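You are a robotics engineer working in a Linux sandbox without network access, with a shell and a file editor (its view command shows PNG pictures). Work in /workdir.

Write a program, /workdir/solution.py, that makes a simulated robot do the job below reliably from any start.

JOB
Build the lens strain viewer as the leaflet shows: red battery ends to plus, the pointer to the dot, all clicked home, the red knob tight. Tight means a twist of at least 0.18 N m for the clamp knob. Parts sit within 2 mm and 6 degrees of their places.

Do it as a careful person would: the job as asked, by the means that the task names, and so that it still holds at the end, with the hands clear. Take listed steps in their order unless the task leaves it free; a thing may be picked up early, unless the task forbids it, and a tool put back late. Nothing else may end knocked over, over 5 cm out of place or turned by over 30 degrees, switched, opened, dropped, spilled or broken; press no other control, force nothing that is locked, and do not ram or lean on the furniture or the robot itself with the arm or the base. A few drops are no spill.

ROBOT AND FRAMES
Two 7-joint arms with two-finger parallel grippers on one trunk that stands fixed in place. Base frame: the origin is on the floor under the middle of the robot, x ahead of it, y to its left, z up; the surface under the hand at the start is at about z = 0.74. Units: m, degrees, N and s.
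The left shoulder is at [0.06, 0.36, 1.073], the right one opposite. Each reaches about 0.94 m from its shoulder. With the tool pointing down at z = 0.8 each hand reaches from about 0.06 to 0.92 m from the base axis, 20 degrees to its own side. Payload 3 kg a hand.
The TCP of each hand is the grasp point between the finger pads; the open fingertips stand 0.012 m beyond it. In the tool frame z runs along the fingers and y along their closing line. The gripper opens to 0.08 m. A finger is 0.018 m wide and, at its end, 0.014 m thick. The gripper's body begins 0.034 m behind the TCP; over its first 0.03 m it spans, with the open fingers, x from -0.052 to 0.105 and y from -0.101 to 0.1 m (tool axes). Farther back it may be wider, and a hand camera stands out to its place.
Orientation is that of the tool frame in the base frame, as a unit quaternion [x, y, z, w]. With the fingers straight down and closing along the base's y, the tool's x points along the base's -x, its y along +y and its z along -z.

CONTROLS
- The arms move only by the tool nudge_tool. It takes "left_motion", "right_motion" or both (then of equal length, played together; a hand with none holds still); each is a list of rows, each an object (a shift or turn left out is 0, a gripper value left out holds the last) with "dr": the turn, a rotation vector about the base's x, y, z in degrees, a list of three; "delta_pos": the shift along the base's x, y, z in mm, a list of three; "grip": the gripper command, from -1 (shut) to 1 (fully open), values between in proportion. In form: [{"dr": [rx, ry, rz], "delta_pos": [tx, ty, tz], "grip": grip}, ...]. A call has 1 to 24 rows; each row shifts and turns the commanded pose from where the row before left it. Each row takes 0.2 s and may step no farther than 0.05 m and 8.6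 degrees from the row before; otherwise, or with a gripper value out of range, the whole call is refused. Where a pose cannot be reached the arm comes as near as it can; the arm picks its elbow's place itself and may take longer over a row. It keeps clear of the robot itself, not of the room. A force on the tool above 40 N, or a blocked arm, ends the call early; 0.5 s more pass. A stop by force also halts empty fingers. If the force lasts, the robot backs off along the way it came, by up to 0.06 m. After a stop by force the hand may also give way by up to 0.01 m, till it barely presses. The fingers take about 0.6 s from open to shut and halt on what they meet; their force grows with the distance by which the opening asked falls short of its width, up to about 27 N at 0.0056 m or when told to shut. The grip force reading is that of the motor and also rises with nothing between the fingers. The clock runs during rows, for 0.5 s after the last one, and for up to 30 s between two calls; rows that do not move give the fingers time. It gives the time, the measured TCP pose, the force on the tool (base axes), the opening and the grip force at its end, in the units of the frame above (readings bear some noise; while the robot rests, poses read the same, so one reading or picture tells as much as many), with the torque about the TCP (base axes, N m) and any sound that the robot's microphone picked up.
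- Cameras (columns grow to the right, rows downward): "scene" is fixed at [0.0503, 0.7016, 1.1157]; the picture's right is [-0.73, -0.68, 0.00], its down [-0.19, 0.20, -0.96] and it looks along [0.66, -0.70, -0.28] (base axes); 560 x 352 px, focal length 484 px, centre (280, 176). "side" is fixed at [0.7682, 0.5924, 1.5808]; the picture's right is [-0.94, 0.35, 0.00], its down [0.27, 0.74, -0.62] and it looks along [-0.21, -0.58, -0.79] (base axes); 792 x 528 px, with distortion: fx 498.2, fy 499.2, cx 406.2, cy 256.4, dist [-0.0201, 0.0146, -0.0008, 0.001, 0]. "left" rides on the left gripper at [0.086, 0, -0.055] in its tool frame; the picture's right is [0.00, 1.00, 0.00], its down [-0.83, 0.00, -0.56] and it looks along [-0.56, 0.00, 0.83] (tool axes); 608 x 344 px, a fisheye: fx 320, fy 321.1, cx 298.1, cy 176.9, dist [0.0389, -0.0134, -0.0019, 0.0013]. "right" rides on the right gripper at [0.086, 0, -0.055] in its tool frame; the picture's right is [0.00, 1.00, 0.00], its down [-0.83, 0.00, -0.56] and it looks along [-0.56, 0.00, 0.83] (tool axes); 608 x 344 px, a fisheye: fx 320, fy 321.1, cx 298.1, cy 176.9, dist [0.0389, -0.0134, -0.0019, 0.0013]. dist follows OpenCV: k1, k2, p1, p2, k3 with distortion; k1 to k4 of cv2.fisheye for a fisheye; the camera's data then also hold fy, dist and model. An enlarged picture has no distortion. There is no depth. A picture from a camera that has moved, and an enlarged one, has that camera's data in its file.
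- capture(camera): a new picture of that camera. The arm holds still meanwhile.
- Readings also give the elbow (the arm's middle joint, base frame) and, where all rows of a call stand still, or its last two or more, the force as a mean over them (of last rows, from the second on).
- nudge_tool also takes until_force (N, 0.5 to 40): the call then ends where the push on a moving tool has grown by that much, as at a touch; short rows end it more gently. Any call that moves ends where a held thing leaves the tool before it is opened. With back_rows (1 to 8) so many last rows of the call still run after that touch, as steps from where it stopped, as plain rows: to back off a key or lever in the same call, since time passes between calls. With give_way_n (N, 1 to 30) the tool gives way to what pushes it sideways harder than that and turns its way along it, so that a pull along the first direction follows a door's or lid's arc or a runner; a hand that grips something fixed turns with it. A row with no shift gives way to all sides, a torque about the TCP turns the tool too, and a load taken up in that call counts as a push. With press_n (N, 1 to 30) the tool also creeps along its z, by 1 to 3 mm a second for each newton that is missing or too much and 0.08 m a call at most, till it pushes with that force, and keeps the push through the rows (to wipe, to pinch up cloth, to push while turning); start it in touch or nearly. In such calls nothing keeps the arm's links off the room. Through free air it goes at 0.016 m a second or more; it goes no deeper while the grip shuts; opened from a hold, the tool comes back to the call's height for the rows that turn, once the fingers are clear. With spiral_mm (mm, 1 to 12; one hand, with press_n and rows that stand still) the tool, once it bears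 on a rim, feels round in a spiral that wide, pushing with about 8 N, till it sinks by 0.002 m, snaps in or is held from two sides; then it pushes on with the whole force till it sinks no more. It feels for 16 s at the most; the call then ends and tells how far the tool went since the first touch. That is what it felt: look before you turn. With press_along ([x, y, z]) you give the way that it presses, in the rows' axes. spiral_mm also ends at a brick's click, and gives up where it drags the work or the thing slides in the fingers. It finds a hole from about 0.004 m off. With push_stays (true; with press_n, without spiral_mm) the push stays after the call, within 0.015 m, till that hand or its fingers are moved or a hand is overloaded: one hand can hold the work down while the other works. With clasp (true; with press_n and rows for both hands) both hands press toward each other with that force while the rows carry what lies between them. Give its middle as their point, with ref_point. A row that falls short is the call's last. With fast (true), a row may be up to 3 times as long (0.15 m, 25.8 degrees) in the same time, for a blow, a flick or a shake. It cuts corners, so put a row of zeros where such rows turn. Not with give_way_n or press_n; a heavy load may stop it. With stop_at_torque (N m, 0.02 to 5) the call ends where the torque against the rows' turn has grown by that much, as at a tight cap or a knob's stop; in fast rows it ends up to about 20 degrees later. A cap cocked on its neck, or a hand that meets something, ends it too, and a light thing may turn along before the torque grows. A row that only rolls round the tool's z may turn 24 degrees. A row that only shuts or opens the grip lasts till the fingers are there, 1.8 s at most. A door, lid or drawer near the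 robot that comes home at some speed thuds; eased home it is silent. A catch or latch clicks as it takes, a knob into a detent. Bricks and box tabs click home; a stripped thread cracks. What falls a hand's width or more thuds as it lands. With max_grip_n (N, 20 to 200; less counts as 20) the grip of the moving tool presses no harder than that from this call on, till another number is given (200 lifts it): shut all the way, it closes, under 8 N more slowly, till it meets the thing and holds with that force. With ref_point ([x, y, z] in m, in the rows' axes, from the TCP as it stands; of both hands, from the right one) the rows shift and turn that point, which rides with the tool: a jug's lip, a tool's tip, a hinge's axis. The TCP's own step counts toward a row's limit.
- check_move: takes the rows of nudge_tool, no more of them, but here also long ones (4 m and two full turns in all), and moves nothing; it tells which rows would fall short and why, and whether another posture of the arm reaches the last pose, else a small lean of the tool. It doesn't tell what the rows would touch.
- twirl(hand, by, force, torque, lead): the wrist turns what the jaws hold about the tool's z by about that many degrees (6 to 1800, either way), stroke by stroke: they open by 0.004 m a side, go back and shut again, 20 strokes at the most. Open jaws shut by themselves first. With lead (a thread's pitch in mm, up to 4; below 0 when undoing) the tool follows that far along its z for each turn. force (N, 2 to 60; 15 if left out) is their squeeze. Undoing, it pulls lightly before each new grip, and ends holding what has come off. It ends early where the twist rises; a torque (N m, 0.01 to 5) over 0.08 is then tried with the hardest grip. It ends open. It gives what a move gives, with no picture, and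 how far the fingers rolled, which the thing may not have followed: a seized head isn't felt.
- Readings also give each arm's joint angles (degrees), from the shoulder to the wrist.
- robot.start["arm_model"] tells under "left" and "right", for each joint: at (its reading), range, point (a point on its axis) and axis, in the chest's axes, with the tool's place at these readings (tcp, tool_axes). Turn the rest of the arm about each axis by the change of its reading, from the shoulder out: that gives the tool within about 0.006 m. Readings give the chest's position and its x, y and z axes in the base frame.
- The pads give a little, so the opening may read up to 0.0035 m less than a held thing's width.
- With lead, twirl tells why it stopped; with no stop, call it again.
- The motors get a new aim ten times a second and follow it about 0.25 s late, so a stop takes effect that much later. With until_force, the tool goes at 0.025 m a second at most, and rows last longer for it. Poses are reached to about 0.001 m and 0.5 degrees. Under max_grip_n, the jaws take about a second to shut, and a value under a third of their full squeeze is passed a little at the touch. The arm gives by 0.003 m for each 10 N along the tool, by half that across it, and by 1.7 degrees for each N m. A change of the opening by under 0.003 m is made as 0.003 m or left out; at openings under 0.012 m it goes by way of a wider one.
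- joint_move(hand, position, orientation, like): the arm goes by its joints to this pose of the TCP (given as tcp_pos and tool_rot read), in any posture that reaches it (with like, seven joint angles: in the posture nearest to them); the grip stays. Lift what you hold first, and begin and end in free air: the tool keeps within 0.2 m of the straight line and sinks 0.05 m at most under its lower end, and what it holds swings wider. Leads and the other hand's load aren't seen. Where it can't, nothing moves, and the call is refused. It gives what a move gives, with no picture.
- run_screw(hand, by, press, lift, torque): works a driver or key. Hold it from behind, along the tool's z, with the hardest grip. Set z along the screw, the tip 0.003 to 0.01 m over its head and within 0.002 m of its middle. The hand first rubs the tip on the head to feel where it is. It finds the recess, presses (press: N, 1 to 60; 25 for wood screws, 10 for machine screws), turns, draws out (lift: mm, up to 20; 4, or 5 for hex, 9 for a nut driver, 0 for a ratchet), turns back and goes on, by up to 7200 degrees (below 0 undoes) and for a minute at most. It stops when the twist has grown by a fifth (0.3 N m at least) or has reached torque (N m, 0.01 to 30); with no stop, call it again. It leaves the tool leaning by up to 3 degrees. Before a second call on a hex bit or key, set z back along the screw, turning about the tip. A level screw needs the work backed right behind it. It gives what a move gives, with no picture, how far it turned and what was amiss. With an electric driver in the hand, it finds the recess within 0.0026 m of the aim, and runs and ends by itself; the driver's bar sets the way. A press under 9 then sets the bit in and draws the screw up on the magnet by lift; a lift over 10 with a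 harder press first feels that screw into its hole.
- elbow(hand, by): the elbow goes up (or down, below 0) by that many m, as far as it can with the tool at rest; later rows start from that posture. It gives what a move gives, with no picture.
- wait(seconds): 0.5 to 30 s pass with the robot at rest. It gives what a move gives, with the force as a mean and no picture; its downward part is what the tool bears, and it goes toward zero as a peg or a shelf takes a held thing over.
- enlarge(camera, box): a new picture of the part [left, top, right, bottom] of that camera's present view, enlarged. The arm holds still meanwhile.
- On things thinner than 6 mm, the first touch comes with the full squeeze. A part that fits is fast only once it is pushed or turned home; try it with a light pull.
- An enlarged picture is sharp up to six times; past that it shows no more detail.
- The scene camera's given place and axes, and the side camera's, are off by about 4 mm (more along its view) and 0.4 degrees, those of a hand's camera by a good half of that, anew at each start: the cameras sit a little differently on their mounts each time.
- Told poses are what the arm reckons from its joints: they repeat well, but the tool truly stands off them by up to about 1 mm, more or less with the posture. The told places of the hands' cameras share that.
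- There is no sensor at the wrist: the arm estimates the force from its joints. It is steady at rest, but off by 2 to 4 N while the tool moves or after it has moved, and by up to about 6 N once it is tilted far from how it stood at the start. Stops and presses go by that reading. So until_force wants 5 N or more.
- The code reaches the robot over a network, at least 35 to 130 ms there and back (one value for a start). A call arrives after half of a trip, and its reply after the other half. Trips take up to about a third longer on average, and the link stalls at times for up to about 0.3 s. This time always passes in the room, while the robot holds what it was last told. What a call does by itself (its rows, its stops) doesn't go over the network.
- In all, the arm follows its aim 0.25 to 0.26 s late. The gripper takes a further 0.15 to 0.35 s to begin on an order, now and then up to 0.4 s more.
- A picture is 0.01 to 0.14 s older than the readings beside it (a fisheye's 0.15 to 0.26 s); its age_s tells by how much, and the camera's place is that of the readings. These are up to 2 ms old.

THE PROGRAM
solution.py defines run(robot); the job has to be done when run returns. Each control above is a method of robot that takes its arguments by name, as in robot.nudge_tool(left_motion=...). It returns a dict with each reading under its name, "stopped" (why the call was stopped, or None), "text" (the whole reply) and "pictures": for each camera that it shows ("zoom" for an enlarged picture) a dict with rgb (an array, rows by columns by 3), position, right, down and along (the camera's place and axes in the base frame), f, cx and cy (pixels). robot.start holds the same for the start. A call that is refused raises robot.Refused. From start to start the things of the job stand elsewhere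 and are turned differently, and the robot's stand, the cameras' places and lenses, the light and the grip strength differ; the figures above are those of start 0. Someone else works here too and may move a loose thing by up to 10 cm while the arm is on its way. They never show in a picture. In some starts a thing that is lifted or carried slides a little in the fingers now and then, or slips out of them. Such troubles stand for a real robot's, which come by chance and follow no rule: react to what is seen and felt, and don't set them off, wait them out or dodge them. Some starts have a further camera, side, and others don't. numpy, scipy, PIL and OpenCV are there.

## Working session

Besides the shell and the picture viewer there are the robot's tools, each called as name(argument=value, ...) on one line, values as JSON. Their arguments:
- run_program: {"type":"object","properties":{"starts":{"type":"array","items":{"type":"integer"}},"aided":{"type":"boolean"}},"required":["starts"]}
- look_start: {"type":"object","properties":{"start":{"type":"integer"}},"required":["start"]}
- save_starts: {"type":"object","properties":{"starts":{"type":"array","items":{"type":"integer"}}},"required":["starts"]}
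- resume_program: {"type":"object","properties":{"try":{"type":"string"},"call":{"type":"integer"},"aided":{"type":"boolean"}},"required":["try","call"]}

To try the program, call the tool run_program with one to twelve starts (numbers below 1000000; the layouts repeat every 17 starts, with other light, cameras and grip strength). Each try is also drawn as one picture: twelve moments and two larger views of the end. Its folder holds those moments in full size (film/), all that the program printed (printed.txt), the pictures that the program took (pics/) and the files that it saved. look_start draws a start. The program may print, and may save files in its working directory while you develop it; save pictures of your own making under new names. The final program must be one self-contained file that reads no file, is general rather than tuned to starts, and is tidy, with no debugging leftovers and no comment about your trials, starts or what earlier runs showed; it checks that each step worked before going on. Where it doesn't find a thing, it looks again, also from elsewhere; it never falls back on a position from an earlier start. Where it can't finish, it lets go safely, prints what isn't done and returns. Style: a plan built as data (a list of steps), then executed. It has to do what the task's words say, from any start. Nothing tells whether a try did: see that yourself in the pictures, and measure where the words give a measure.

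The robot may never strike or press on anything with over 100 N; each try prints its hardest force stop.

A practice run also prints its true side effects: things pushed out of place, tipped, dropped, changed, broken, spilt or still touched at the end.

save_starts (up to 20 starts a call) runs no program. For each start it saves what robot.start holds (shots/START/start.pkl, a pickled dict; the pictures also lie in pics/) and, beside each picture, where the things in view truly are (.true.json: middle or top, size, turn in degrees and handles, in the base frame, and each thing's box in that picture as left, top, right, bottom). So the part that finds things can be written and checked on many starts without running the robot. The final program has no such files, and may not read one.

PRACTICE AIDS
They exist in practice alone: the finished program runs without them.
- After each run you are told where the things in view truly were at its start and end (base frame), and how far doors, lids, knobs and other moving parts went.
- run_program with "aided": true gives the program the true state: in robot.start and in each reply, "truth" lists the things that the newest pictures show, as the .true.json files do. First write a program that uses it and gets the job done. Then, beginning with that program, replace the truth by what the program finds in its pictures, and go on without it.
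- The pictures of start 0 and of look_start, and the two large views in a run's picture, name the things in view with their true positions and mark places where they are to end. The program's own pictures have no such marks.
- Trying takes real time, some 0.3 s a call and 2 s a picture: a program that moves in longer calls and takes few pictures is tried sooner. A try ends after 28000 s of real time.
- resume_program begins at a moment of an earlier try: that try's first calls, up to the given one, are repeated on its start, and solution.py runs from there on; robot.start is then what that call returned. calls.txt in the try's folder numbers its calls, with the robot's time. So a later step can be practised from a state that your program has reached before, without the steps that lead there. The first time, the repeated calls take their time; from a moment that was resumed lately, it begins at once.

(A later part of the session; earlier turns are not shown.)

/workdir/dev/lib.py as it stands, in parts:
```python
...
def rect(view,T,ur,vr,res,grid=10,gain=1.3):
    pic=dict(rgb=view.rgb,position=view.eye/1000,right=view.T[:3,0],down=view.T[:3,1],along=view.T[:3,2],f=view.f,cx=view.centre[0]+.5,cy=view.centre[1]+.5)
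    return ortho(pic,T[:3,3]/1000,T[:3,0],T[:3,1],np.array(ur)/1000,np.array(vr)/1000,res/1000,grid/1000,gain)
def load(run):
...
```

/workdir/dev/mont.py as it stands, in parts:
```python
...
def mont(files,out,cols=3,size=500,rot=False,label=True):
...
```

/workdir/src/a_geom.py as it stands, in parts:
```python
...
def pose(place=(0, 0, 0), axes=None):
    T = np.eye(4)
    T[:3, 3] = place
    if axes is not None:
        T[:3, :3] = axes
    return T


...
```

```bash
cd /workdir && cat src/c_vision.py src/e_arm.py
```

```text
# ---------------------------------------------------------------- pictures

class View:
    """An enlarged picture, which has no distortion, with the pose of its camera."""

    def __init__(self, picture):
        u, _, vt = np.linalg.svd(np.c_[picture["right"], picture["down"], picture["along"]])
        self.T = pose(np.array(picture["position"]) * 1000, u @ vt)
        self.rgb = np.asarray(picture["rgb"])
        self.f, self.centre = picture["f"], np.array([picture["cx"], picture["cy"]]) - 0.5
        self.blurred = {}
        self.tool, self.hand = None, []

    @property
    def eye(self):
        return self.T[:3, 3]

    def project(self, points):
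        p = (np.asarray(points, float) - self.eye) @ self.T[:3, :3]
        return self.centre + self.f * p[..., :2] / np.maximum(p[..., 2:], 1.0)

    def rays(self, pixels):
        p = (np.asarray(pixels, float) - self.centre) / self.f
        return unit(np.concatenate([p, np.ones_like(p[..., :1])], -1) @ self.T[:3, :3].T)

    def on_level(self, pixels, z):
        ray = self.rays(pixels)
        return self.eye + ray * (z - self.eye[2]) / np.minimum(ray[..., 2:], -0.05)

    def scale(self, points):
        """Pixels per mm at these points."""
        return self.f / np.maximum((np.asarray(points, float) - self.eye) @ self.T[:3, 2], 1.0)

    def holds(self, pixels, margin=3):
        return ((pixels > margin) & (pixels < np.array(self.rgb.shape[1::-1]) - 1 - margin)).all(-1)

    def sample(self, pixels, blur=1.0):
        """Log colours at a two-dimensional array of pixels."""
        level = max(0, int(round(2 * np.log2(blur / 0.7))))
        if level not in self.blurred:
            smooth = cv2.GaussianBlur(self.rgb.astype(np.float32), (0, 0), 0.7 * 2 ** (level / 2))
            self.blurred[level] = np.log(smooth + 25)
        pixels = pixels.astype(np.float32)
        return cv2.remap(self.blurred[level], pixels[..., 0], pixels[..., 1], cv2.INTER_LINEAR,
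                         borderMode=cv2.BORDER_REPLICATE)


def visible_edges(view, shape, T, others=()):
    """The points and directions, in the shape's frame, of the edges that the view should show."""
    points, ways = shape.edges(apply(inverse(T), view.eye))
    world = apply(T, points)
    keep = view.holds(view.project(world))
    keep[keep] = in_sight(world[keep], view.eye, [(shape, T), *others])
    if view.hand:
        keep[keep] = in_sight(world[keep], view.eye, view.hand, 0.5)
    return points[keep], ways[keep]


def match_edges(view, T, points, ways, width):
    """Seeks each edge point within `width` mm across its edge.

    Gives the pixels found, the unit directions across the edges and a weight for each, 0 where none shows.
    """
    if len(points) == 0:
        return np.zeros((0, 2)), np.zeros((0, 2)), np.zeros(0)
    world = apply(T, points)
    pixels, scale = view.project(world), view.scale(world)
    along = unit(view.project(apply(T, points + 0.1 * ways)) - pixels)
    across = along[:, ::-1] * (1, -1)
    pitch = max(0.5, width * np.median(scale) / 10)
    count = int(np.ceil(max(width * np.median(scale), 1.5) / pitch)) + 2
    offsets = np.arange(-count, count + 1) * pitch
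    line = pixels[:, None] + offsets[:, None] * across[:, None]
    spread = np.maximum(0.3 * scale, 1)[:, None, None] * along[:, None]
    colours = sum(view.sample(line + k * spread, 0.7 * pitch) for k in (-1, 0, 1)) / 3
    slope = np.linalg.norm(colours[:, 2:] - colours[:, :-2], axis=2) / (2 * pitch) * max(1.5, pitch)
    before, middle, after = slope[:, :-2], slope[:, 1:-1], slope[:, 2:]
    peaks = np.where((middle >= before) & (middle > after), middle, 0)
    best = (np.sqrt(peaks) * np.exp(-0.5 * (offsets[2:-2] / offsets[-3]) ** 2)).argmax(1)
    a, b, c, strength = (m[np.arange(len(best)), best] for m in (before, middle, after, peaks))
    offset = offsets[2:-2][best] + pitch * np.clip(0.5 * (a - c) / np.minimum(a - 2 * b + c, -1e-6), -0.5, 0.5)
    return pixels + offset[:, None] * across, across, np.clip((strength - 0.02) / 0.06, 0, 1)


def fit(shape, start, views, widths=(3, 1.5, 0.8, 0.4), leeway=(20, 20, 20, 30, 30, 30), axes=None, others=(),
        riding=None):
    """Moves a shape from `start` onto its edges in the views.

    `leeway` tells how far the pose may be off, along and about `axes` (else the base's). With `riding`,
    one pose for each view, the shape's pose is meant relative to these. Gives the pose and the share of
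    the expected edges that were found.
    """
    axes = np.eye(3) if axes is None else axes[:3, :3]
    riding = riding or [np.eye(4)] * len(views)
    stiffness = 1 / np.array(leeway, float) ** 2
    state, share = np.zeros(6), 0.0

    def placed(v):
        return pose(start[:3, 3] + axes @ v[:3], twist(np.r_[0, 0, 0, axes @ v[3:]])[:3, :3] @ start[:3, :3])

    for width in widths:
        T = placed(state)
        edges = [visible_edges(view, shape, base @ T, others) for view, base in zip(views, riding)]
        if sum(len(points) for points, _ in edges) < 12:
            return T, 0.0
        for _ in range(2):
            T = placed(state)
            found = [match_edges(view, base @ T, *e, width) for view, base, e in zip(views, riding, edges)]
            weight = np.concatenate([f[2] for f in found])

            def misses(v):
                parts = []
                for view, base, (points, _), (pixels, across, _) in zip(views, riding, edges, found):
                    world = apply(base @ placed(v), points)
                    parts.append(((view.project(world) - pixels) * across).sum(1) / view.scale(world))
                return np.concatenate(parts)

            miss = misses(state)
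            slopes = np.stack([(misses(state + 0.01 * e) - miss) / 0.01 for e in np.eye(6)], 1)
            step = np.zeros(6)
            for spread in (0.6, 0.4, 0.25, 0.25):
                w = weight / (1 + ((miss + slopes @ step) / (spread * width)) ** 2) ** 2 / max(width, 0.7) ** 2
                step = -np.linalg.solve(slopes.T @ (slopes * w[:, None]) + np.diag(stiffness),
                                        slopes.T @ (w * miss) + stiffness * state)
            state = state + step
            share = np.mean(np.minimum(2 * weight, 1) * (np.abs(miss + slopes @ step) < max(0.25, 0.35 * width)))
    return placed(state), share


# ---------------------------------------------------------------- an arm

class Trouble(Exception):
    """A move or a step did not go as planned."""


class Chain:
    """The joints of one arm. Its postures keep the elbow at its highest."""
    FREE = [0, 1, 3, 4, 5, 6]

    def __init__(self, model, chest):
        self.at = np.array(model["at"])
        self.low, self.high = np.array(model["range"]).T
        self.low[3], self.low[5] = 22, 6
        self.points = apply(chest, np.array(model["point"]) * 1000)
        self.axes = unit(model["axis"]) @ chest[:3, :3].T
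        x, _, z = model["tool_axes"]
        self.tool = chest @ frame(np.array(model["tcp"]) * 1000, z, np.array(x))

    def forward(self, joints):
        """The tool's pose, and a point on the axis and the axis of each joint."""
        turns = Rotation.from_rotvec(self.axes * np.radians(joints - self.at)[:, None]).as_matrix()
        T, points, axes = np.eye(4), np.empty((7, 3)), np.empty((7, 3))
        for k, (p, R) in enumerate(zip(self.points, turns)):
            points[k], axes[k] = T[:3, :3] @ p + T[:3, 3], T[:3, :3] @ self.axes[k]
            T = T @ pose(p - R @ p, R)
        return T @ self.tool, points, axes

    def solve(self, goal, near=None):
        """The joint angles for a tool pose, or None where it lies too close to a joint's limit."""
        if near is None:
            joints = np.array([0, 20, 0, 105, 0, 60, 0.0])
            for k, own, wanted in ((0, X, goal[:3, 3] - self.points[0]), (6, None, goal[:3, 1])):
                own = self.forward(joints)[0][:3, 1] if own is None else own
                joints[k] = wrap(heading(wanted) - heading(own)) * np.sign(self.axes[k, 2])
        else:
            joints = near.copy()
        for _ in range(40):
            T, points, axes = self.forward(joints)
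            miss = np.r_[(goal[:3, 3] - T[:3, 3]) / 300, cv2.Rodrigues(goal[:3, :3] @ T[:3, :3].T)[0].ravel()]
            if np.abs(miss).max() < 0.003:
                if near is None:
                    middle = (self.low + self.high) / 2
                    joints = wrap(joints - middle) + middle
                return joints if self.slack(joints) > 6 else None
            J = np.c_[np.cross(axes, T[:3, 3] - points) / 300, axes][self.FREE].T
            step = np.degrees(J.T @ np.linalg.solve(J @ J.T + 1e-3 * np.eye(6), miss))
            joints[self.FREE] += step * min(1, 20 / np.abs(step).max())
        return None

    def slack(self, joints):
        return np.minimum(joints - self.low, self.high - joints).min()

    def links(self, joints):
        """Centres and radii of balls that cover the forearm and the wrist."""
        tool, points, axes = self.forward(joints)
        forearm = np.linspace(points[3], points[4], 6)
        wrist = [points[5] + 55 * axes[5], points[5] - 55 * axes[5], apply(tool, (0, 0, -210))]
        return np.r_[forearm, wrist], np.r_[np.full(6, 68), 58, 58, 58]


class Arm:
    """One arm with its gripper and camera. `aim` follows the pose that the arm was last told to hold."""

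    def __init__(self, link, side):
        self.link, self.side = link, side
        self.out = 1 if side == "left" else -1
        start = link.robot.start
        chest = pose(np.array(start["chest position"]) * 1000, np.array(start["chest axes"]).T)
        self.chain = Chain(start["arm_model"][side], chest)
        self.lens = start["pictures"][side]
        self.mount = np.eye(4)
        self.aim = self.tool
        self.load = None

    def reading(self, name):
        return np.array(self.link.reading[f"{self.side}_{name}"], float)

    @property
    def tool(self):
        return pose(self.reading("tcp_pos") * 1000, Rotation.from_quat(self.reading("tool_rot")).as_matrix())

    @property
    def gap(self):
        return float(self.reading("finger_gap")) * 1000

    def nudge(self, rows, **options):
        """Plays rows; gives the reason of an early end, or None."""
        for first in range(0, len(rows), 24):
            self.link.call("nudge_tool", **{f"{self.side}_motion": rows[first:first + 24]}, **options)
            if self.link.reading["stopped"]:
                self.aim = self.tool
                return self.link.reading["stopped"]
        return None

    def rows_through(self, poses, step):
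        rows, here = [], self.aim
        for goal in poses:
            move = np.r_[goal[:3, 3] - here[:3, 3], untwist(goal @ inverse(here))[3:]]
            count = int(np.ceil(max(np.linalg.norm(move[:3]) / step, np.linalg.norm(move[3:]) / 8, 1e-6)))
            rows += [{"delta_pos": list(move[:3] / count), "dr": list(move[3:] / count)}] * count
            here = goal
        return rows

    def follow(self, poses, step=40, **options):
        """Moves through the poses; gives the reason of an early end, or None."""
        rows = self.rows_through(poses, step)
        self.aim = poses[-1]
        return self.nudge(rows, **options)

    def move(self, poses, step=40):
        """Moves through free air and makes sure of the arrival."""
        for _ in range(3):
            stop = self.follow(poses, step)
            if stop:
                raise Trouble(f"the {self.side} arm was stopped: {stop}")
            distance, turned = apart(self.tool, poses[-1])
            if distance < 2.5 and turned < 1.5:
                return
            self.aim, poses = self.tool, poses[-1:]
            if distance > 25 or turned > 8:
                break
        raise Trouble(f"the {self.side} arm fell short of its pose")

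    def slide(self, by, step=10, **options):
        return self.follow([shift(*by) @ self.aim], step, **options)

    def trim(self, goal, within=0.3, free=None, tries=5):
        """Works off what the arm misses of a pose close by, but for a miss along `free`."""
        for attempt in range(tries):
            miss = goal[:3, 3] - self.tool[:3, 3]
            spin = untwist(goal @ inverse(self.tool))[3:]
            across = miss if free is None else miss - free * (miss @ free)
            if np.linalg.norm(across) < within and np.linalg.norm(miss) < 1.2 and np.linalg.norm(spin) < 0.5:
                return
            gain = 1.0 if attempt == 0 and np.linalg.norm(miss) > 1.5 else 0.7
            axes = twist(np.r_[0, 0, 0, gain * spin])[:3, :3] @ self.aim[:3, :3]
            self.follow([pose(self.aim[:3, 3] + gain * miss, axes)], 5)

    def rest(self, rows=2):
        self.nudge([{"delta_pos": [0, 0, 0]}] * rows)

    def open_to(self, gap):
        self.nudge([{"grip": float(np.clip(gap / 40 - 1, -1, 1))}])

    def look(self, point, radius):
        """An enlarged picture of what lies within the radius of a point."""
        lens = self.lens
        p = apply(inverse(self.tool @ LENS @ self.mount), point)
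        off = np.arctan2(np.hypot(p[0], p[1]), p[2])
        bent = off * (1 + sum(k * off ** (2 * i + 2) for i, k in enumerate(lens["dist"])))
        middle = np.array([lens["cx"], lens["cy"]]) + lens["f"] * bent * unit(p[:2])
        size = np.array(lens["rgb"].shape[1::-1], float)
        middle = np.clip(middle, 12, size - 12)
        half = np.minimum(max(45, lens["f"] * np.arctan(radius / np.linalg.norm(p))), np.minimum(middle, size - middle))
        box = [float(v) for v in np.r_[middle - half, middle + half].round(2)]
        picture = self.link.robot.enlarge(camera=self.side, box=box)["pictures"]["zoom"]
        view = View(picture)
        view.tool = pose(self.tool[:3, 3], (view.T @ inverse(LENS))[:3, :3])
        view.T = view.tool @ LENS @ self.mount
        view.hand = fingers(view.tool, self.gap)
        return view


class Link:
    """The robot and its newest readings."""

    def __init__(self, robot):
        self.robot, self.reading = robot, robot.start

    def call(self, name, **arguments):
        self.reading = getattr(self.robot, name)(**arguments)
        return self.reading
```

```bash
cd /workdir && cat dev/mk.sh dev/hooks.py dev/rig.py dev/t1.py dev/lib.py dev/dims.py dev/hfit.py dev/mont.py
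```

```text
#!/bin/bash
cd /workdir; cat src/[a-y]_*.py dev/hooks.py "$@" > solution.py

# ---- dev hooks (not in the final program)
import pickle, os
np.set_printoptions(precision=2,suppress=True,linewidth=200)
LOG=[]; TAG=['']
_look=Arm.look
def _logged_look(self,point,radius):
    v=_look(self,point,radius)
    e=dict(tag=TAG[0],side=self.side,T=v.T,tool=v.tool,gap=self.gap,f=v.f,centre=v.centre,mount=self.mount,point=np.array(point),radius=radius,
           clock=self.link.reading['clock'],truth=self.link.reading.get('truth'),joints=self.reading('joint angles'),
           other={s:(self.link.reading[s+'_tcp_pos'],self.link.reading[s+'_tool_rot'],self.link.reading[s+'_finger_gap']) for s in('left','right')})
    with open('log.pkl','ab') as f: pickle.dump(e,f)
    v.index=len(LOG); LOG.append(1)
    return v
Arm.look=_logged_look
def show(a,tag=''):
    r=a.link.reading; h=a.side
    print(tag,r['clock'],r['stopped'] and r['stopped'][:70],a.tool[:3,3],r[h+'_force'],r[h+'_moment'],'gap',a.gap,r[h+'_finger_force'],{k:v for k,v in r.items() if not k.startswith(('left','right','chest','text','pictures','truth','clock','stopped','stops so','hardest'))} or '')
def via(a,T,z=980):
    A=a.aim.copy(); A[2,3]=max(z,A[2,3]); B=T.copy(); B[2,3]=max(z,B[2,3])
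    qa,qb=a.chain.solve(A),a.chain.solve(B)
    if qa is None or qb is None:
        print('no ik',qa,qb); mid=[]
    else:
        n=int(np.abs(qb-qa).max()/30)+1
        mid=[pose(blend(A,B,k/n)[:3,3],a.chain.forward(qa+(qb-qa)*k/n)[0][:3,:3]) for k in range(1,n)]
    a.move([A,*mid,B,T]); a.rest(1)
    q=a.chain.solve(T)
    if q is not None and a.chain.forward(q)[1][3][2]-a.reading('elbow')[2]*1000>25: print('elbow low',q,a.reading('joint angles'))
def park(a): via(a,upright((430,a.out*360,1060)))
def calibrate(a,H):
    sg=a.out; seen=[]; TAG[0]='housing'
    for d,yaw,pitch in [(220,0,30),(200,0,0),(220,-110*sg,25),(220,50*sg,10)]:
        via(a,looking_at(H[:3,3],d,yaw,pitch),960); v=a.look(H[:3,3],125)
        T,sh=fit(HOUSING,H,[v],(8,5,3,1.5,0.8,0.5)); seen.append((v.T,inverse(v.T)@T))
    def res(x):
        G=H@shift(*x[6:9])@turn(Z,x[9])
        return np.concatenate([untwist(inverse(G)@c@twist(x[:6])@rel)/[.3,.3,.3,.1,.1,.07] for c,rel in seen]+[x[:6]/[2,2,2.5,.25,.25,.25],x[8:9]/0.5])
    r=least_squares(res,np.zeros(10)); print('calib',a.side,r.x.round(2),r.cost)
    a.mount=twist(r.x[:6]); park(a)
    return H@shift(*r.x[6:9])@turn(Z,r.x[9])
def setup(robot):
    link=Link(robot); L,R=Arm(link,'left'),Arm(link,'right'); TT={t['name']:t for t in robot.start['truth']}
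    C=np.array(TT['viewer housing']['centre'])*1000; H=shift(C[0],C[1],778)
    park(L); park(R); calibrate(L,H); calibrate(R,H)
    return link,L,R,TT,H
def run(robot):
    link,L,R,TT,H=setup(robot)
    P=np.array([500,0,1080.])
    for name,a,gz,w in [('dimmer knob',R,8,24),('clamp knob',R,9,28),('diffuser cup',R,15,46),('teal filter ring',R,9,55),('yellow filter ring',R,10,52),('eyepiece',R,7,48),('lamp module',R,4,26),('battery',L,7,14),('battery cover',L,12,7),('filter arm',L,5,24),('square column',L,44,10)]:
        t=TT[name]; c=np.array(t['centre'])*1000; o=L if a is R else R; sg=a.out; rad=35 if a is R else 75
        yaw=0 if a is R else wrap(t['yaw']+30,180)-30
        G=upright(c+[0,0,gz],yaw)
        if name=='filter arm': G=shift(0,15,0)@G
        a.open_to(w+14); via(a,G@shift(z=-50),1000); TAG[0]='pre '+name; a.look(c,rad+5)
        a.trim(G@shift(z=-50)); e0=a.tool[:3,3]-G[:3,3]
        a.slide((0,0,-50),until_force=15); print(e0,a.tool[:3,3]-G[:3,3]); a.open_to(0); show(a,name); G=a.tool
        a.slide((0,0,40)); a.rest(); TAG[0]='own '+name; a.look(apply(a.tool,(0,0,8)),rad+5)
        Q=P+[0,60*sg,0]
        via(a,upright(Q,-45*sg),1030); q=Q-[0,0,gz]
        look=np.array([0,sg,0.]); A=frame(q-look*(190 if a is R else 230),look,np.cross(look,Z))
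        A=max((A@turn(Z,k)@inverse(LENS) for k in (0,180)),key=lambda T:T[2,0])
        B=shift(0,-60*sg,0)@A
        o.move([blend(o.aim,B,0.5),B,A]); o.rest(); TAG[0]='side '+name; o.look(q,rad)
        a.move([upright(Q,0)]); a.rest(); TAG[0]='side2 '+name; o.look(q,rad)
        a.move([shift(*Q)@turn(X,-45*sg)@upright((0,0,0))]); a.rest(); TAG[0]='under '+name; o.look(apply(a.tool,(0,0,gz)),rad)
        a.move([upright(Q,0)]); o.move([B,upright((430,o.out*360,1060))])
        via(a,G@shift(z=-30),1030); a.trim(G@shift(z=-30)); a.slide((0,0,-30),until_force=8); a.open_to(w+10); a.slide((0,0,60))
        if name=='lamp module': park(a)
import glob,pickle,sys
sys.path.insert(0,'/workdir/dev')
from mont import mont
from tools import ortho
for _f in sorted(glob.glob('/workdir/src/[a-y]_*.py')):
    exec(compile(open(_f).read(),_f,'exec'))
np.set_printoptions(precision=2,suppress=True,linewidth=200)
def overlay(view,items,zoom=1,others=(),gain=1.3):
    im=(255*(view.rgb[:,:,::-1]/255.)**(1/gain)).astype(np.uint8)
    im=cv2.resize(im,None,fx=zoom,fy=zoom,interpolation=cv2.INTER_CUBIC)
    for shape,T in items:
        p,w=visible_edges(view,shape,T,others)
        for u in (view.project(apply(T,p))+0.5)*zoom-0.5: cv2.circle(im,tuple(np.round(u*16).astype(int)),12,(255,0,255),-1,cv2.LINE_AA,4)
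    return im
def rect(view,T,ur,vr,res,grid=10,gain=1.3):
    pic=dict(rgb=view.rgb,position=view.eye/1000,right=view.T[:3,0],down=view.T[:3,1],along=view.T[:3,2],f=view.f,cx=view.centre[0]+.5,cy=view.centre[1]+.5)
    return ortho(pic,T[:3,3]/1000,T[:3,0],T[:3,1],np.array(ur)/1000,np.array(vr)/1000,res/1000,grid/1000,gain)
def load(run):
    run=glob.glob('/workdir/runs/%s*'%run)[0] if not run.startswith('/') else run
    E=[]
    with open(run+'/log.pkl','rb') as f:
        while True:
            try: E.append(pickle.load(f))
            except EOFError: break
    pics=sorted(glob.glob(run+'/pics/*_zoom.png'),key=lambda p:int(p.split('/')[-1].split('_')[0]))[-len(E):]
    V=[]
    for i,(e,p) in enumerate(zip(E,pics)):
        v=View.__new__(View); v.__dict__.update(e); v.rgb=np.ascontiguousarray(cv2.imread(p)[:,:,::-1]); v.blurred={}; v.hand=fingers(v.tool,v.gap); v.file=p; v.index=i
        V.append(v)
    return V
from lib import *
from scipy.spatial import cKDTree
def refine(build,d,free,groups,widths=(2,1.5,1,0.7,0.5,0.4),leeway=(20,20,20,30,30,30),prior=1.0):
    """groups: list of [views, T, others]; each group has its own pose"""
    d=dict(d); d0=dict(d)
    for w in widths:
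        S=build(d); pert=[build({**d,k:d[k]+0.02}) for k in free]
        n=len(free); A=np.eye(n+6*len(groups))*1e-3; b=np.zeros(len(A)); tot=[]
        for i,k in enumerate(free): A[i,i]+=0.05/prior**2; b[i]+=0.05/prior**2*(d[k]-d0[k])
        for gi,g in enumerate(groups):
            views,T,oth=g
            T,sh=fit(S,T,views,(w,),leeway,others=oth); g[1]=T; tot.append(sh)
            for v in views:
                P,W=visible_edges(v,S,T,oth)
                if len(P)==0: continue
                pix,ac,wt=match_edges(v,T,P,W,w)
                f=lambda T_,P_:((v.project(apply(T_,P_))-pix)*ac).sum(1)/v.scale(apply(T_,P_))
                m=f(T,P); J=np.zeros((len(P),len(A)))
                eye=apply(inverse(T),v.eye)
                for i,S2 in enumerate(pert):
                    P2,W2=S2.edges(eye); dd,j=cKDTree(np.c_[P2,np.abs(W2)]).query(np.c_[P,np.abs(W)])
                    J[:,i]=np.where(dd<0.08,(f(T,P2[j])-m)/0.02,0)
                for i in range(6):
                    e=np.zeros(6); e[i]=0.01
                    J[:,n+6*gi+i]=(f(T@twist(e),P)-m)/0.01
                ww=wt/(1+(m/(0.5*w))**2)**2
                A+=J.T@(J*ww[:,None]); b+=J.T@(ww*m)
        s=-np.linalg.solve(A,b)
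        for i,k in enumerate(free): d[k]+=s[i]
        for gi,g in enumerate(groups): g[1]=g[1]@twist(s[n+6*gi:n+6*gi+6])
        print(w,'share %.2f'%np.mean(tot),flush=True)
    print({k:round(float(v),2) for k,v in d.items()})
    return d
from lib import *
D0=dict(top=36,rc=8.,mx=-2.2,m1=45.6,m2=12.,pa=4.5,ph=0.9,ma=4.,mh=0.9,dx=14.8,dy=-66.5,dr=2.2,sx=32.,sr=20.,sh=8.,cx=32.,cy=68.,ch=6.3,cz=0.8,bx=-36.4,bhx=24.9,bhy=54.5,bz=0.8,fz=-24.,fx=17.8,f1=48.,f2=10.,hc=1.0,hy=6.,hr=1.6)
def housing(d):
    g=type('o',(),d)
    body=Solid([(0,-g.top),(g.rc,-g.top),(g.rc,-g.hc),(g.rc-g.hc,0),(0,0)],(69-g.rc,90-g.rc))
    sock=Solid([(0,0),(g.sr,0),(g.sr,g.sh-1),(g.sr-1,g.sh),(0,g.sh)],at=shift(g.sx),lines=(1,))
    marks=[mark(cross(g.pa,g.ph),g.mx,y,0) for y in (-g.m1,g.m2)]+[mark(bar(g.mh,g.ma),g.mx,y,0) for y in (g.m1,-g.m2)]+[mark(disc(g.dr),g.dx,g.dy,0)]
    marks+=[mark(bar(g.ch,g.ch),g.cx,g.cy,-g.cz),mark(bar(g.bhx,g.bhy),g.bx,0,-g.bz)]
    for s in (-1,1):
        marks+=[mark(cross(g.pa,g.ph),g.bx+s*g.fx,y,g.fz) for y in (-g.f1,g.f2)]+[mark(bar(g.mh,g.ma),g.bx+s*g.fx,y,g.fz) for y in (g.f1,-g.f2)]
    cuts=[block(g.bhx+.3,g.bhy+.3,g.fz,10,shift(g.bx)),block(g.ch+.3,g.ch+.3,-20,10,shift(g.cx,g.cy))]
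    return Shape([body,sock],cuts,marks,step=2.5)
if __name__=='__main__':
    H=housing(D0)
    for run in sys.argv[1:]:
        E=[e for e in pickle.load(open(run,'rb')) if e['tag']=='housing']
        C=np.array([t for t in E[0]['truth'] if t['name']=='viewer housing'][0]['centre'])*1000
        ims=[]
        for e in E:
            v=View(e['pic'])
            T,s=fit(H,shift(C[0],C[1],776),[v],(8,5,3,1.5,0.8,0.5))
            print(e['cam'],untwist(T)-[C[0],C[1],776,0,0,0],round(s,2))
            ims.append(overlay(v,[(H,T)],1.5))
        mont([ims[0],ims[2]],'/workdir/pics/m.png',2,912)
import cv2,numpy as np,sys
def mont(files,out,cols=3,size=500,rot=False,label=True):
    ims=[]
    for f in files:
        im=cv2.imread(f) if isinstance(f,str) else f
        if rot: im=im[::-1,::-1]
        s=size/max(im.shape[:2]); im=cv2.resize(im,None,fx=s,fy=s,interpolation=cv2.INTER_AREA if s<1 else cv2.INTER_CUBIC)
        ims.append(im)
        if label and isinstance(f,str): cv2.putText(im,f.split('/')[-1][:-4],(3,14),0,0.45,(0,255,255),1)
    H=max(i.shape[0] for i in ims); W=max(i.shape[1] for i in ims)
    rows=(len(ims)+cols-1)//cols
    o=np.zeros((rows*H,cols*W,3),np.uint8)
    for k,im in enumerate(ims): o[k//cols*H:k//cols*H+im.shape[0],k%cols*W:k%cols*W+im.shape[1]]=im
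    cv2.imwrite(out,o)
if __name__=='__main__':
    mont(sys.argv[4:],sys.argv[1],int(sys.argv[2]),abs(int(sys.argv[3])),rot=int(sys.argv[3])<0)
```

View /workdir/start0/pics/000_side.png

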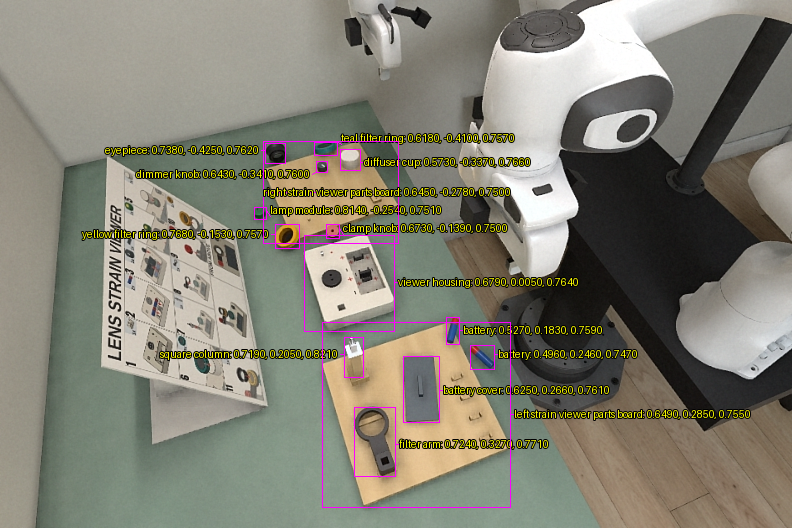

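```bash
cd /workdir && cat dev/tools.py && cat > /tmp/a.py <<'E'
import sys; sys.path.insert(0,'/workdir/dev')
from lib import *
V=load('009')
for v in V: print(v.index,v.tag,v.side,v.rgb.shape,round(v.f),v.gap)
mont([v.rgb[:,:,::-1].copy() for v in V if v.tag.split()[0] in('side','under','own')][:21],'/workdir/pics/m.png',6,300)
E
python /tmp/a.py; cat runs/009_start8/printed.txt | head -60
```

```text
import numpy as np, cv2, pickle, sys
from scipy.spatial.transform import Rotation as Rot
sys.path.insert(0,'/workdir/dev')
from mont import mont
def pproj(pic,P):
    d=np.asarray(P)-pic['position']
    z=d@pic['along']
    return np.stack([pic['cx']+pic['f']*(d@pic['right'])/z, pic['cy']+pic['f']*(d@pic['down'])/z],-1)
def ortho(pic,O,U,V,ur,vr,res,grid=0.01,gain=1.0):
    us=np.arange(ur[0],ur[1],res); vs=np.arange(vr[1],vr[0],-res)
    P=np.array(O)+us[None,:,None]*np.array(U)+vs[:,None,None]*np.array(V)
    q=pproj(pic,P).astype(np.float32)-0.5
    im=cv2.remap(np.ascontiguousarray(pic['rgb'][:,:,::-1]),q[...,0],q[...,1],cv2.INTER_CUBIC)
    if gain!=1: im=(255*(im/255.)**(1/gain)).astype(np.uint8)
    if grid:
        ov=im.copy()
        for u in np.arange(np.ceil(ur[0]/grid),ur[1]/grid):
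            x=int(round((u*grid-ur[0])/res)); cv2.line(ov,(x,0),(x,im.shape[0]),(255,255,0),1); cv2.putText(im,'%g'%round(u*grid*1000,1),(x+1,10),0,0.35,(0,255,255),1); cv2.putText(ov,'%g'%round(u*grid*1000,1),(x+1,10),0,0.35,(0,255,255),1)
        for v in np.arange(np.ceil(vr[0]/grid),vr[1]/grid):
            y=int(round((vr[1]-v*grid)/res)); cv2.line(ov,(0,y),(im.shape[1],y),(255,255,0),1); cv2.putText(im,'%g'%round(v*grid*1000,1),(1,y-1),0,0.35,(0,255,255),1); cv2.putText(ov,'%g'%round(v*grid*1000,1),(1,y-1),0,0.35,(0,255,255),1)
        im=cv2.addWeighted(im,0.7,ov,0.3,0)
    return im
0 housing left (608, 608, 3) 492 80.0
1 housing left (608, 608, 3) 447 80.0
2 housing left (608, 608, 3) 493 80.0
3 housing left (608, 608, 3) 494 80.0
4 housing right (608, 608, 3) 492 80.0
5 housing right (608, 608, 3) 446 80.0
6 housing right (608, 608, 3) 492 80.0
7 housing right (608, 608, 3) 490 80.0
8 pre dimmer knob right (608, 608, 3) 1036 37.8
9 own dimmer knob right (608, 608, 3) 727 23.0
10 side dimmer knob left (608, 608, 3) 1616 80.0
11 side2 dimmer knob left (608, 608, 3) 1616 80.0
12 under dimmer knob left (608, 608, 3) 1570 80.0
13 pre clamp knob right (608, 608, 3) 1041 42.2
14 own clamp knob right (608, 608, 3) 727 26.599999999999998
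15 side clamp knob left (608, 608, 3) 1614 80.0
16 side2 clamp knob left (608, 608, 3) 1614 80.0
17 under clamp knob left (608, 608, 3) 1561 80.0
18 pre diffuser cup right (608, 608, 3) 1091 59.5
19 own diffuser cup right (608, 608, 3) 727 45.1
20 side diffuser cup left (608, 608, 3) 1618 80.0
21 side2 diffuser cup left (608, 608, 3) 1618 80.0
22 under diffuser cup left (608, 608, 3) 1526 80.0
23 pre teal filter ring right (608, 608, 3) 1043 69.1
24 own teal filter ring right (608, 608, 3) 727 54.4
25 side teal filter ring left (608, 608, 3) 1618 80.0
26 side2 teal filter ring left (608, 608, 3) 1618 80.0
27 under teal filter ring left (608, 608, 3) 1561 80.0
28 pre yellow filter ring right (608, 608, 3) 1056 64.60000000000001
29 own yellow filter ring right (608, 608, 3) 727 51.2
30 side yellow filter ring left (608, 608, 3) 1614 80.0
31 side2 yellow filter ring left (608, 608, 3) 1614 80.0
32 under yellow filter ring left (608, 608, 3) 1550 80.0
33 pre eyepiece right (608, 608, 3) 1032 62.1
34 own eyepiece right (608, 608, 3) 727 46.699999999999996
35 side eyepiece left (608, 608, 3) 1612 80.0
36 side2 eyepiece left (608, 608, 3) 1612 80.0
37 under eyepiece left (608, 608, 3) 1559 80.0
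38 pre lamp module right (608, 608, 3) 1013 40.599999999999994
39 own lamp module right (608, 608, 3) 727 25.0
40 side lamp module left (608, 608, 3) 1614 80.0
41 side2 lamp module left (608, 608, 3) 1614 80.0
42 under lamp module left (608, 608, 3) 1582 80.0
calib left [ 0.76  2.4   1.43 -0.11 -0.    0.06 -0.08 -0.13 -0.12 -0.01] 2.9349383424574813
no ik [ -0.   -31.07   0.   150.89   0.    60.17  -0.  ] None
no ik None [ 33.93  24.46   0.   101.64  -0.    53.91  33.94]
calib right [-1.18  2.23  1.74 -0.06 -0.13 -0.04  0.04  0.13 -0.05  0.06] 2.0745098943319187
[-0.3 -0.3 50.5] [-0.3  0.   0.4]
dimmer knob 76.3 None [ 667.7 -254.1  768.5] [0.9, 1.1, 1.6] [0.04, -0.01, 0.07] gap 23.0 29.0 
[ 0.1  0.5 50.7] [-0.4 -0.1  0.2]
clamp knob 128.8 None [ 601.6 -265.1  768.4] [0.8, 0.9, 0.4] [-0.14, 0.03, 0.25] gap 26.599999999999998 29.2 
[ 0.   0.1 50.1] [ 0.1 -0.1 -0.2]
diffuser cup 178.4 None [ 500.  -228.2  780.7] [-0.3, 0.4, 0.7] [-0.15, 0.08, 0.14] gap 45.1 28.6 
[ 0.2 -0.1 50.1] [ 0.4 -0.3  0.1]
teal filter ring 232.0 None [ 678.2 -387.4  766.9] [-0.1, 1.0, 0.3] [-0.19, -0.13, -0.03] gap 54.4 29.3 
[ 0.   0.2 50. ] [-0.1 -0.6  0.5]
yellow filter ring 284.2 None [ 495.9 -342.6  771.5] [-0.2, 0.5, -0.8] [-0.15, -0.1, 0.11] gap 51.2 28.7 
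[ 0.   0.  49.8] [-0.3 -0.1  0.2]
eyepiece 336.8 None [ 592.6 -370.1  773.2] [-0.6, -0.2, 0.0] [0.02, -0.16, 0.2] gap 46.699999999999996 28.9 
[-0.2  0.3 50.4] [0.2 0.7 0.9]
lamp module 391.3 None [ 771.2 -209.2  755.4] [-0.6, 0.7, 1.9] [-0.11, -0.21, 0.2] gap 25.0 28.9 
Traceback (most recent call last):
  File "solution.py", line 644, in run
    a.open_to(w+14); via(a,G@shift(z=-50),1000); TAG[0]='pre '+name; a.look(c,rad+5)
                     ~~~^^^^^^^^^^^^^^^^^^^^^^^
  File "solution.py", line 616, in via
    a.move([A,*mid,B,T]); a.rest(1)
    ~~~~~~^^^^^^^^^^^^^^
  File "solution.py", line 531, in move
    raise Trouble(f"the {self.side} arm was stopped: {stop}")
<run_path>.Trouble: the left arm was stopped: stopped in row 1 (left hand): the force on the tool passed its limit at 50 N (the readings are from after the stop); the commanded pose is now the measured one
```

View /workdir/pics/m.png

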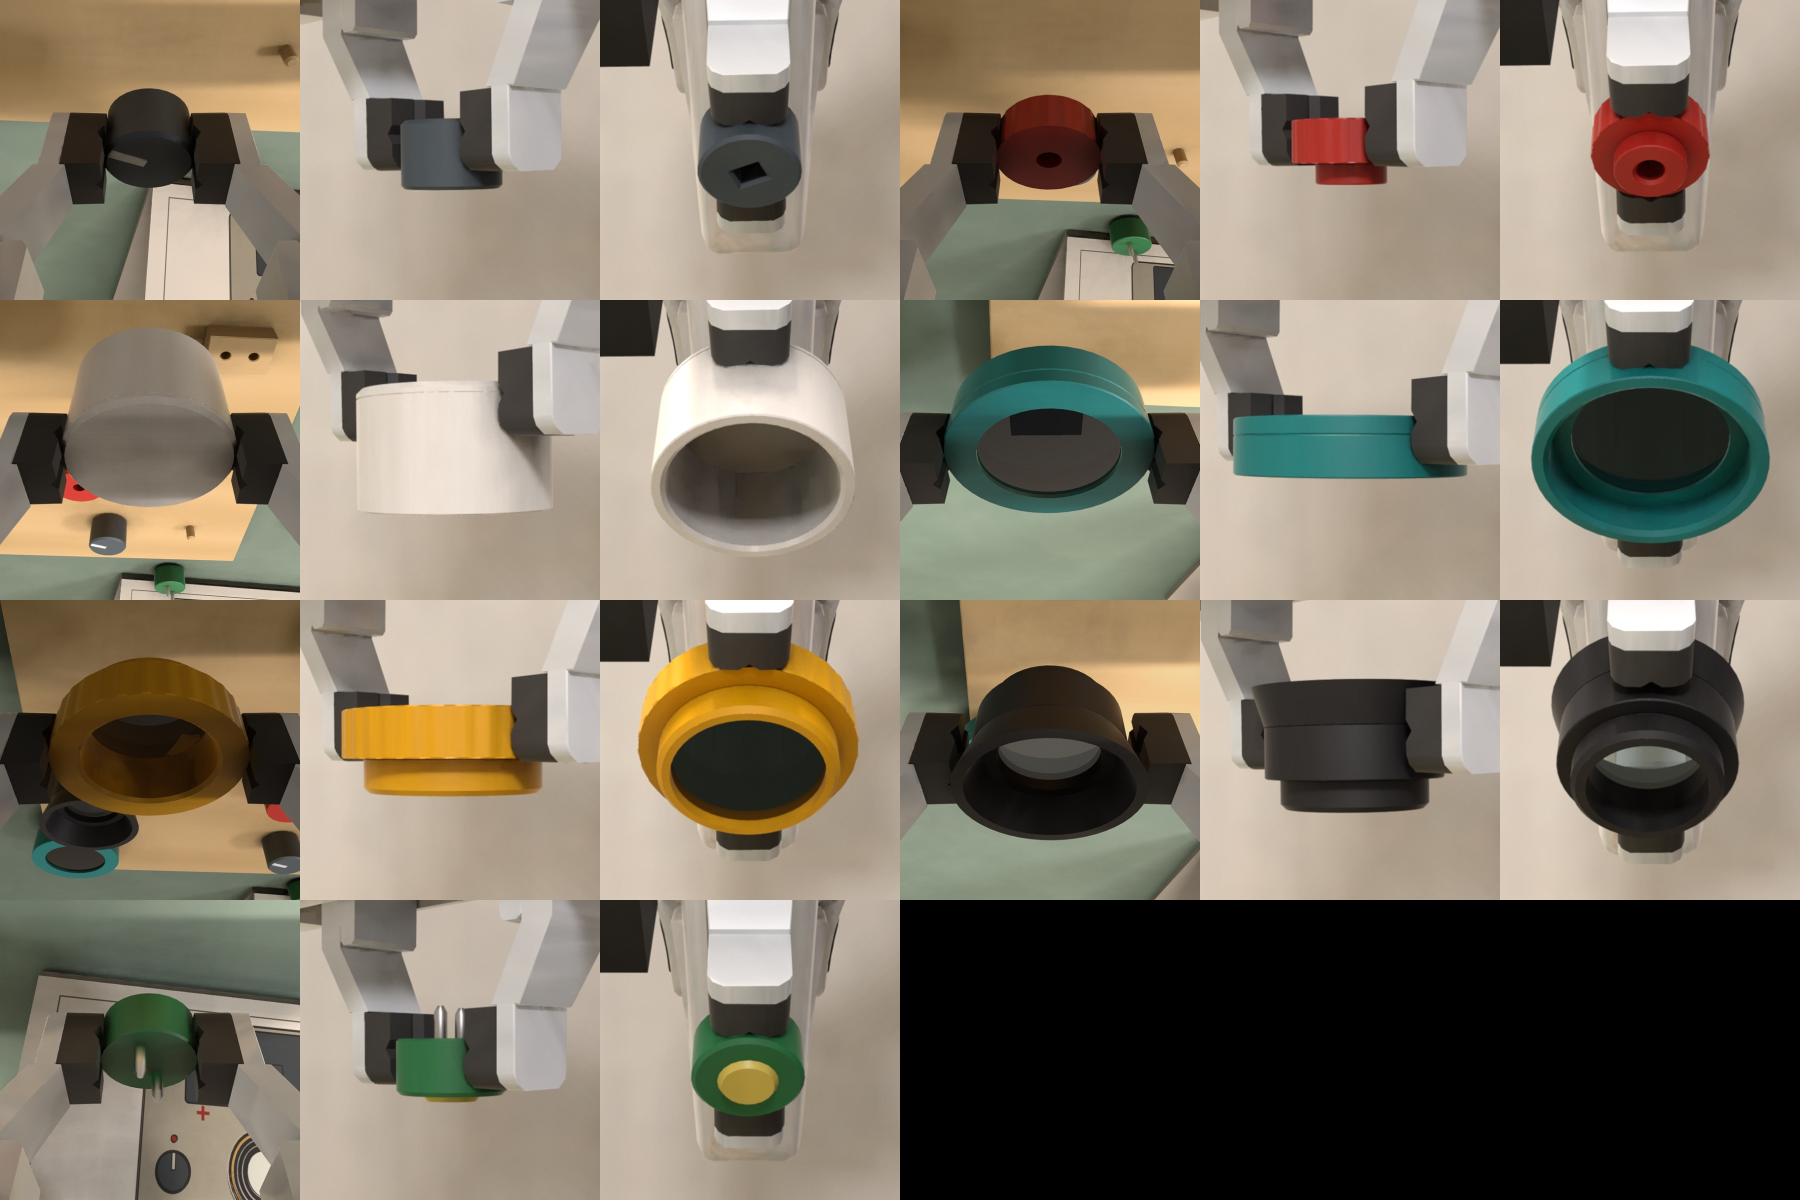

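```bash
cd /workdir && cat > /tmp/a.py <<'E'
import sys; sys.path.insert(0,'/workdir/dev')
from lib import *
V=load('009')
ims=[]
for v in V:
    if v.tag.startswith('side '):
        p,q,g=v.other['right']; T=pose(np.array(p)*1000,Rotation.from_quat(q).as_matrix())
        F=pose(T[:3,3],np.c_[X,Z,-Y])
        if 'dimmer' in v.tag or 'clamp' in v.tag or 'lamp' in v.tag:
            ims.append(rect(v,F,(-18,18),(-22,14),0.06,2,1.6))
        else: ims.append(rect(v,F,(-30,30),(-38,22),0.1,5,1.6))
mont(ims,'/workdir/pics/m.png',3,600)
E
python /tmp/a.py
```

```text
(no output)
```

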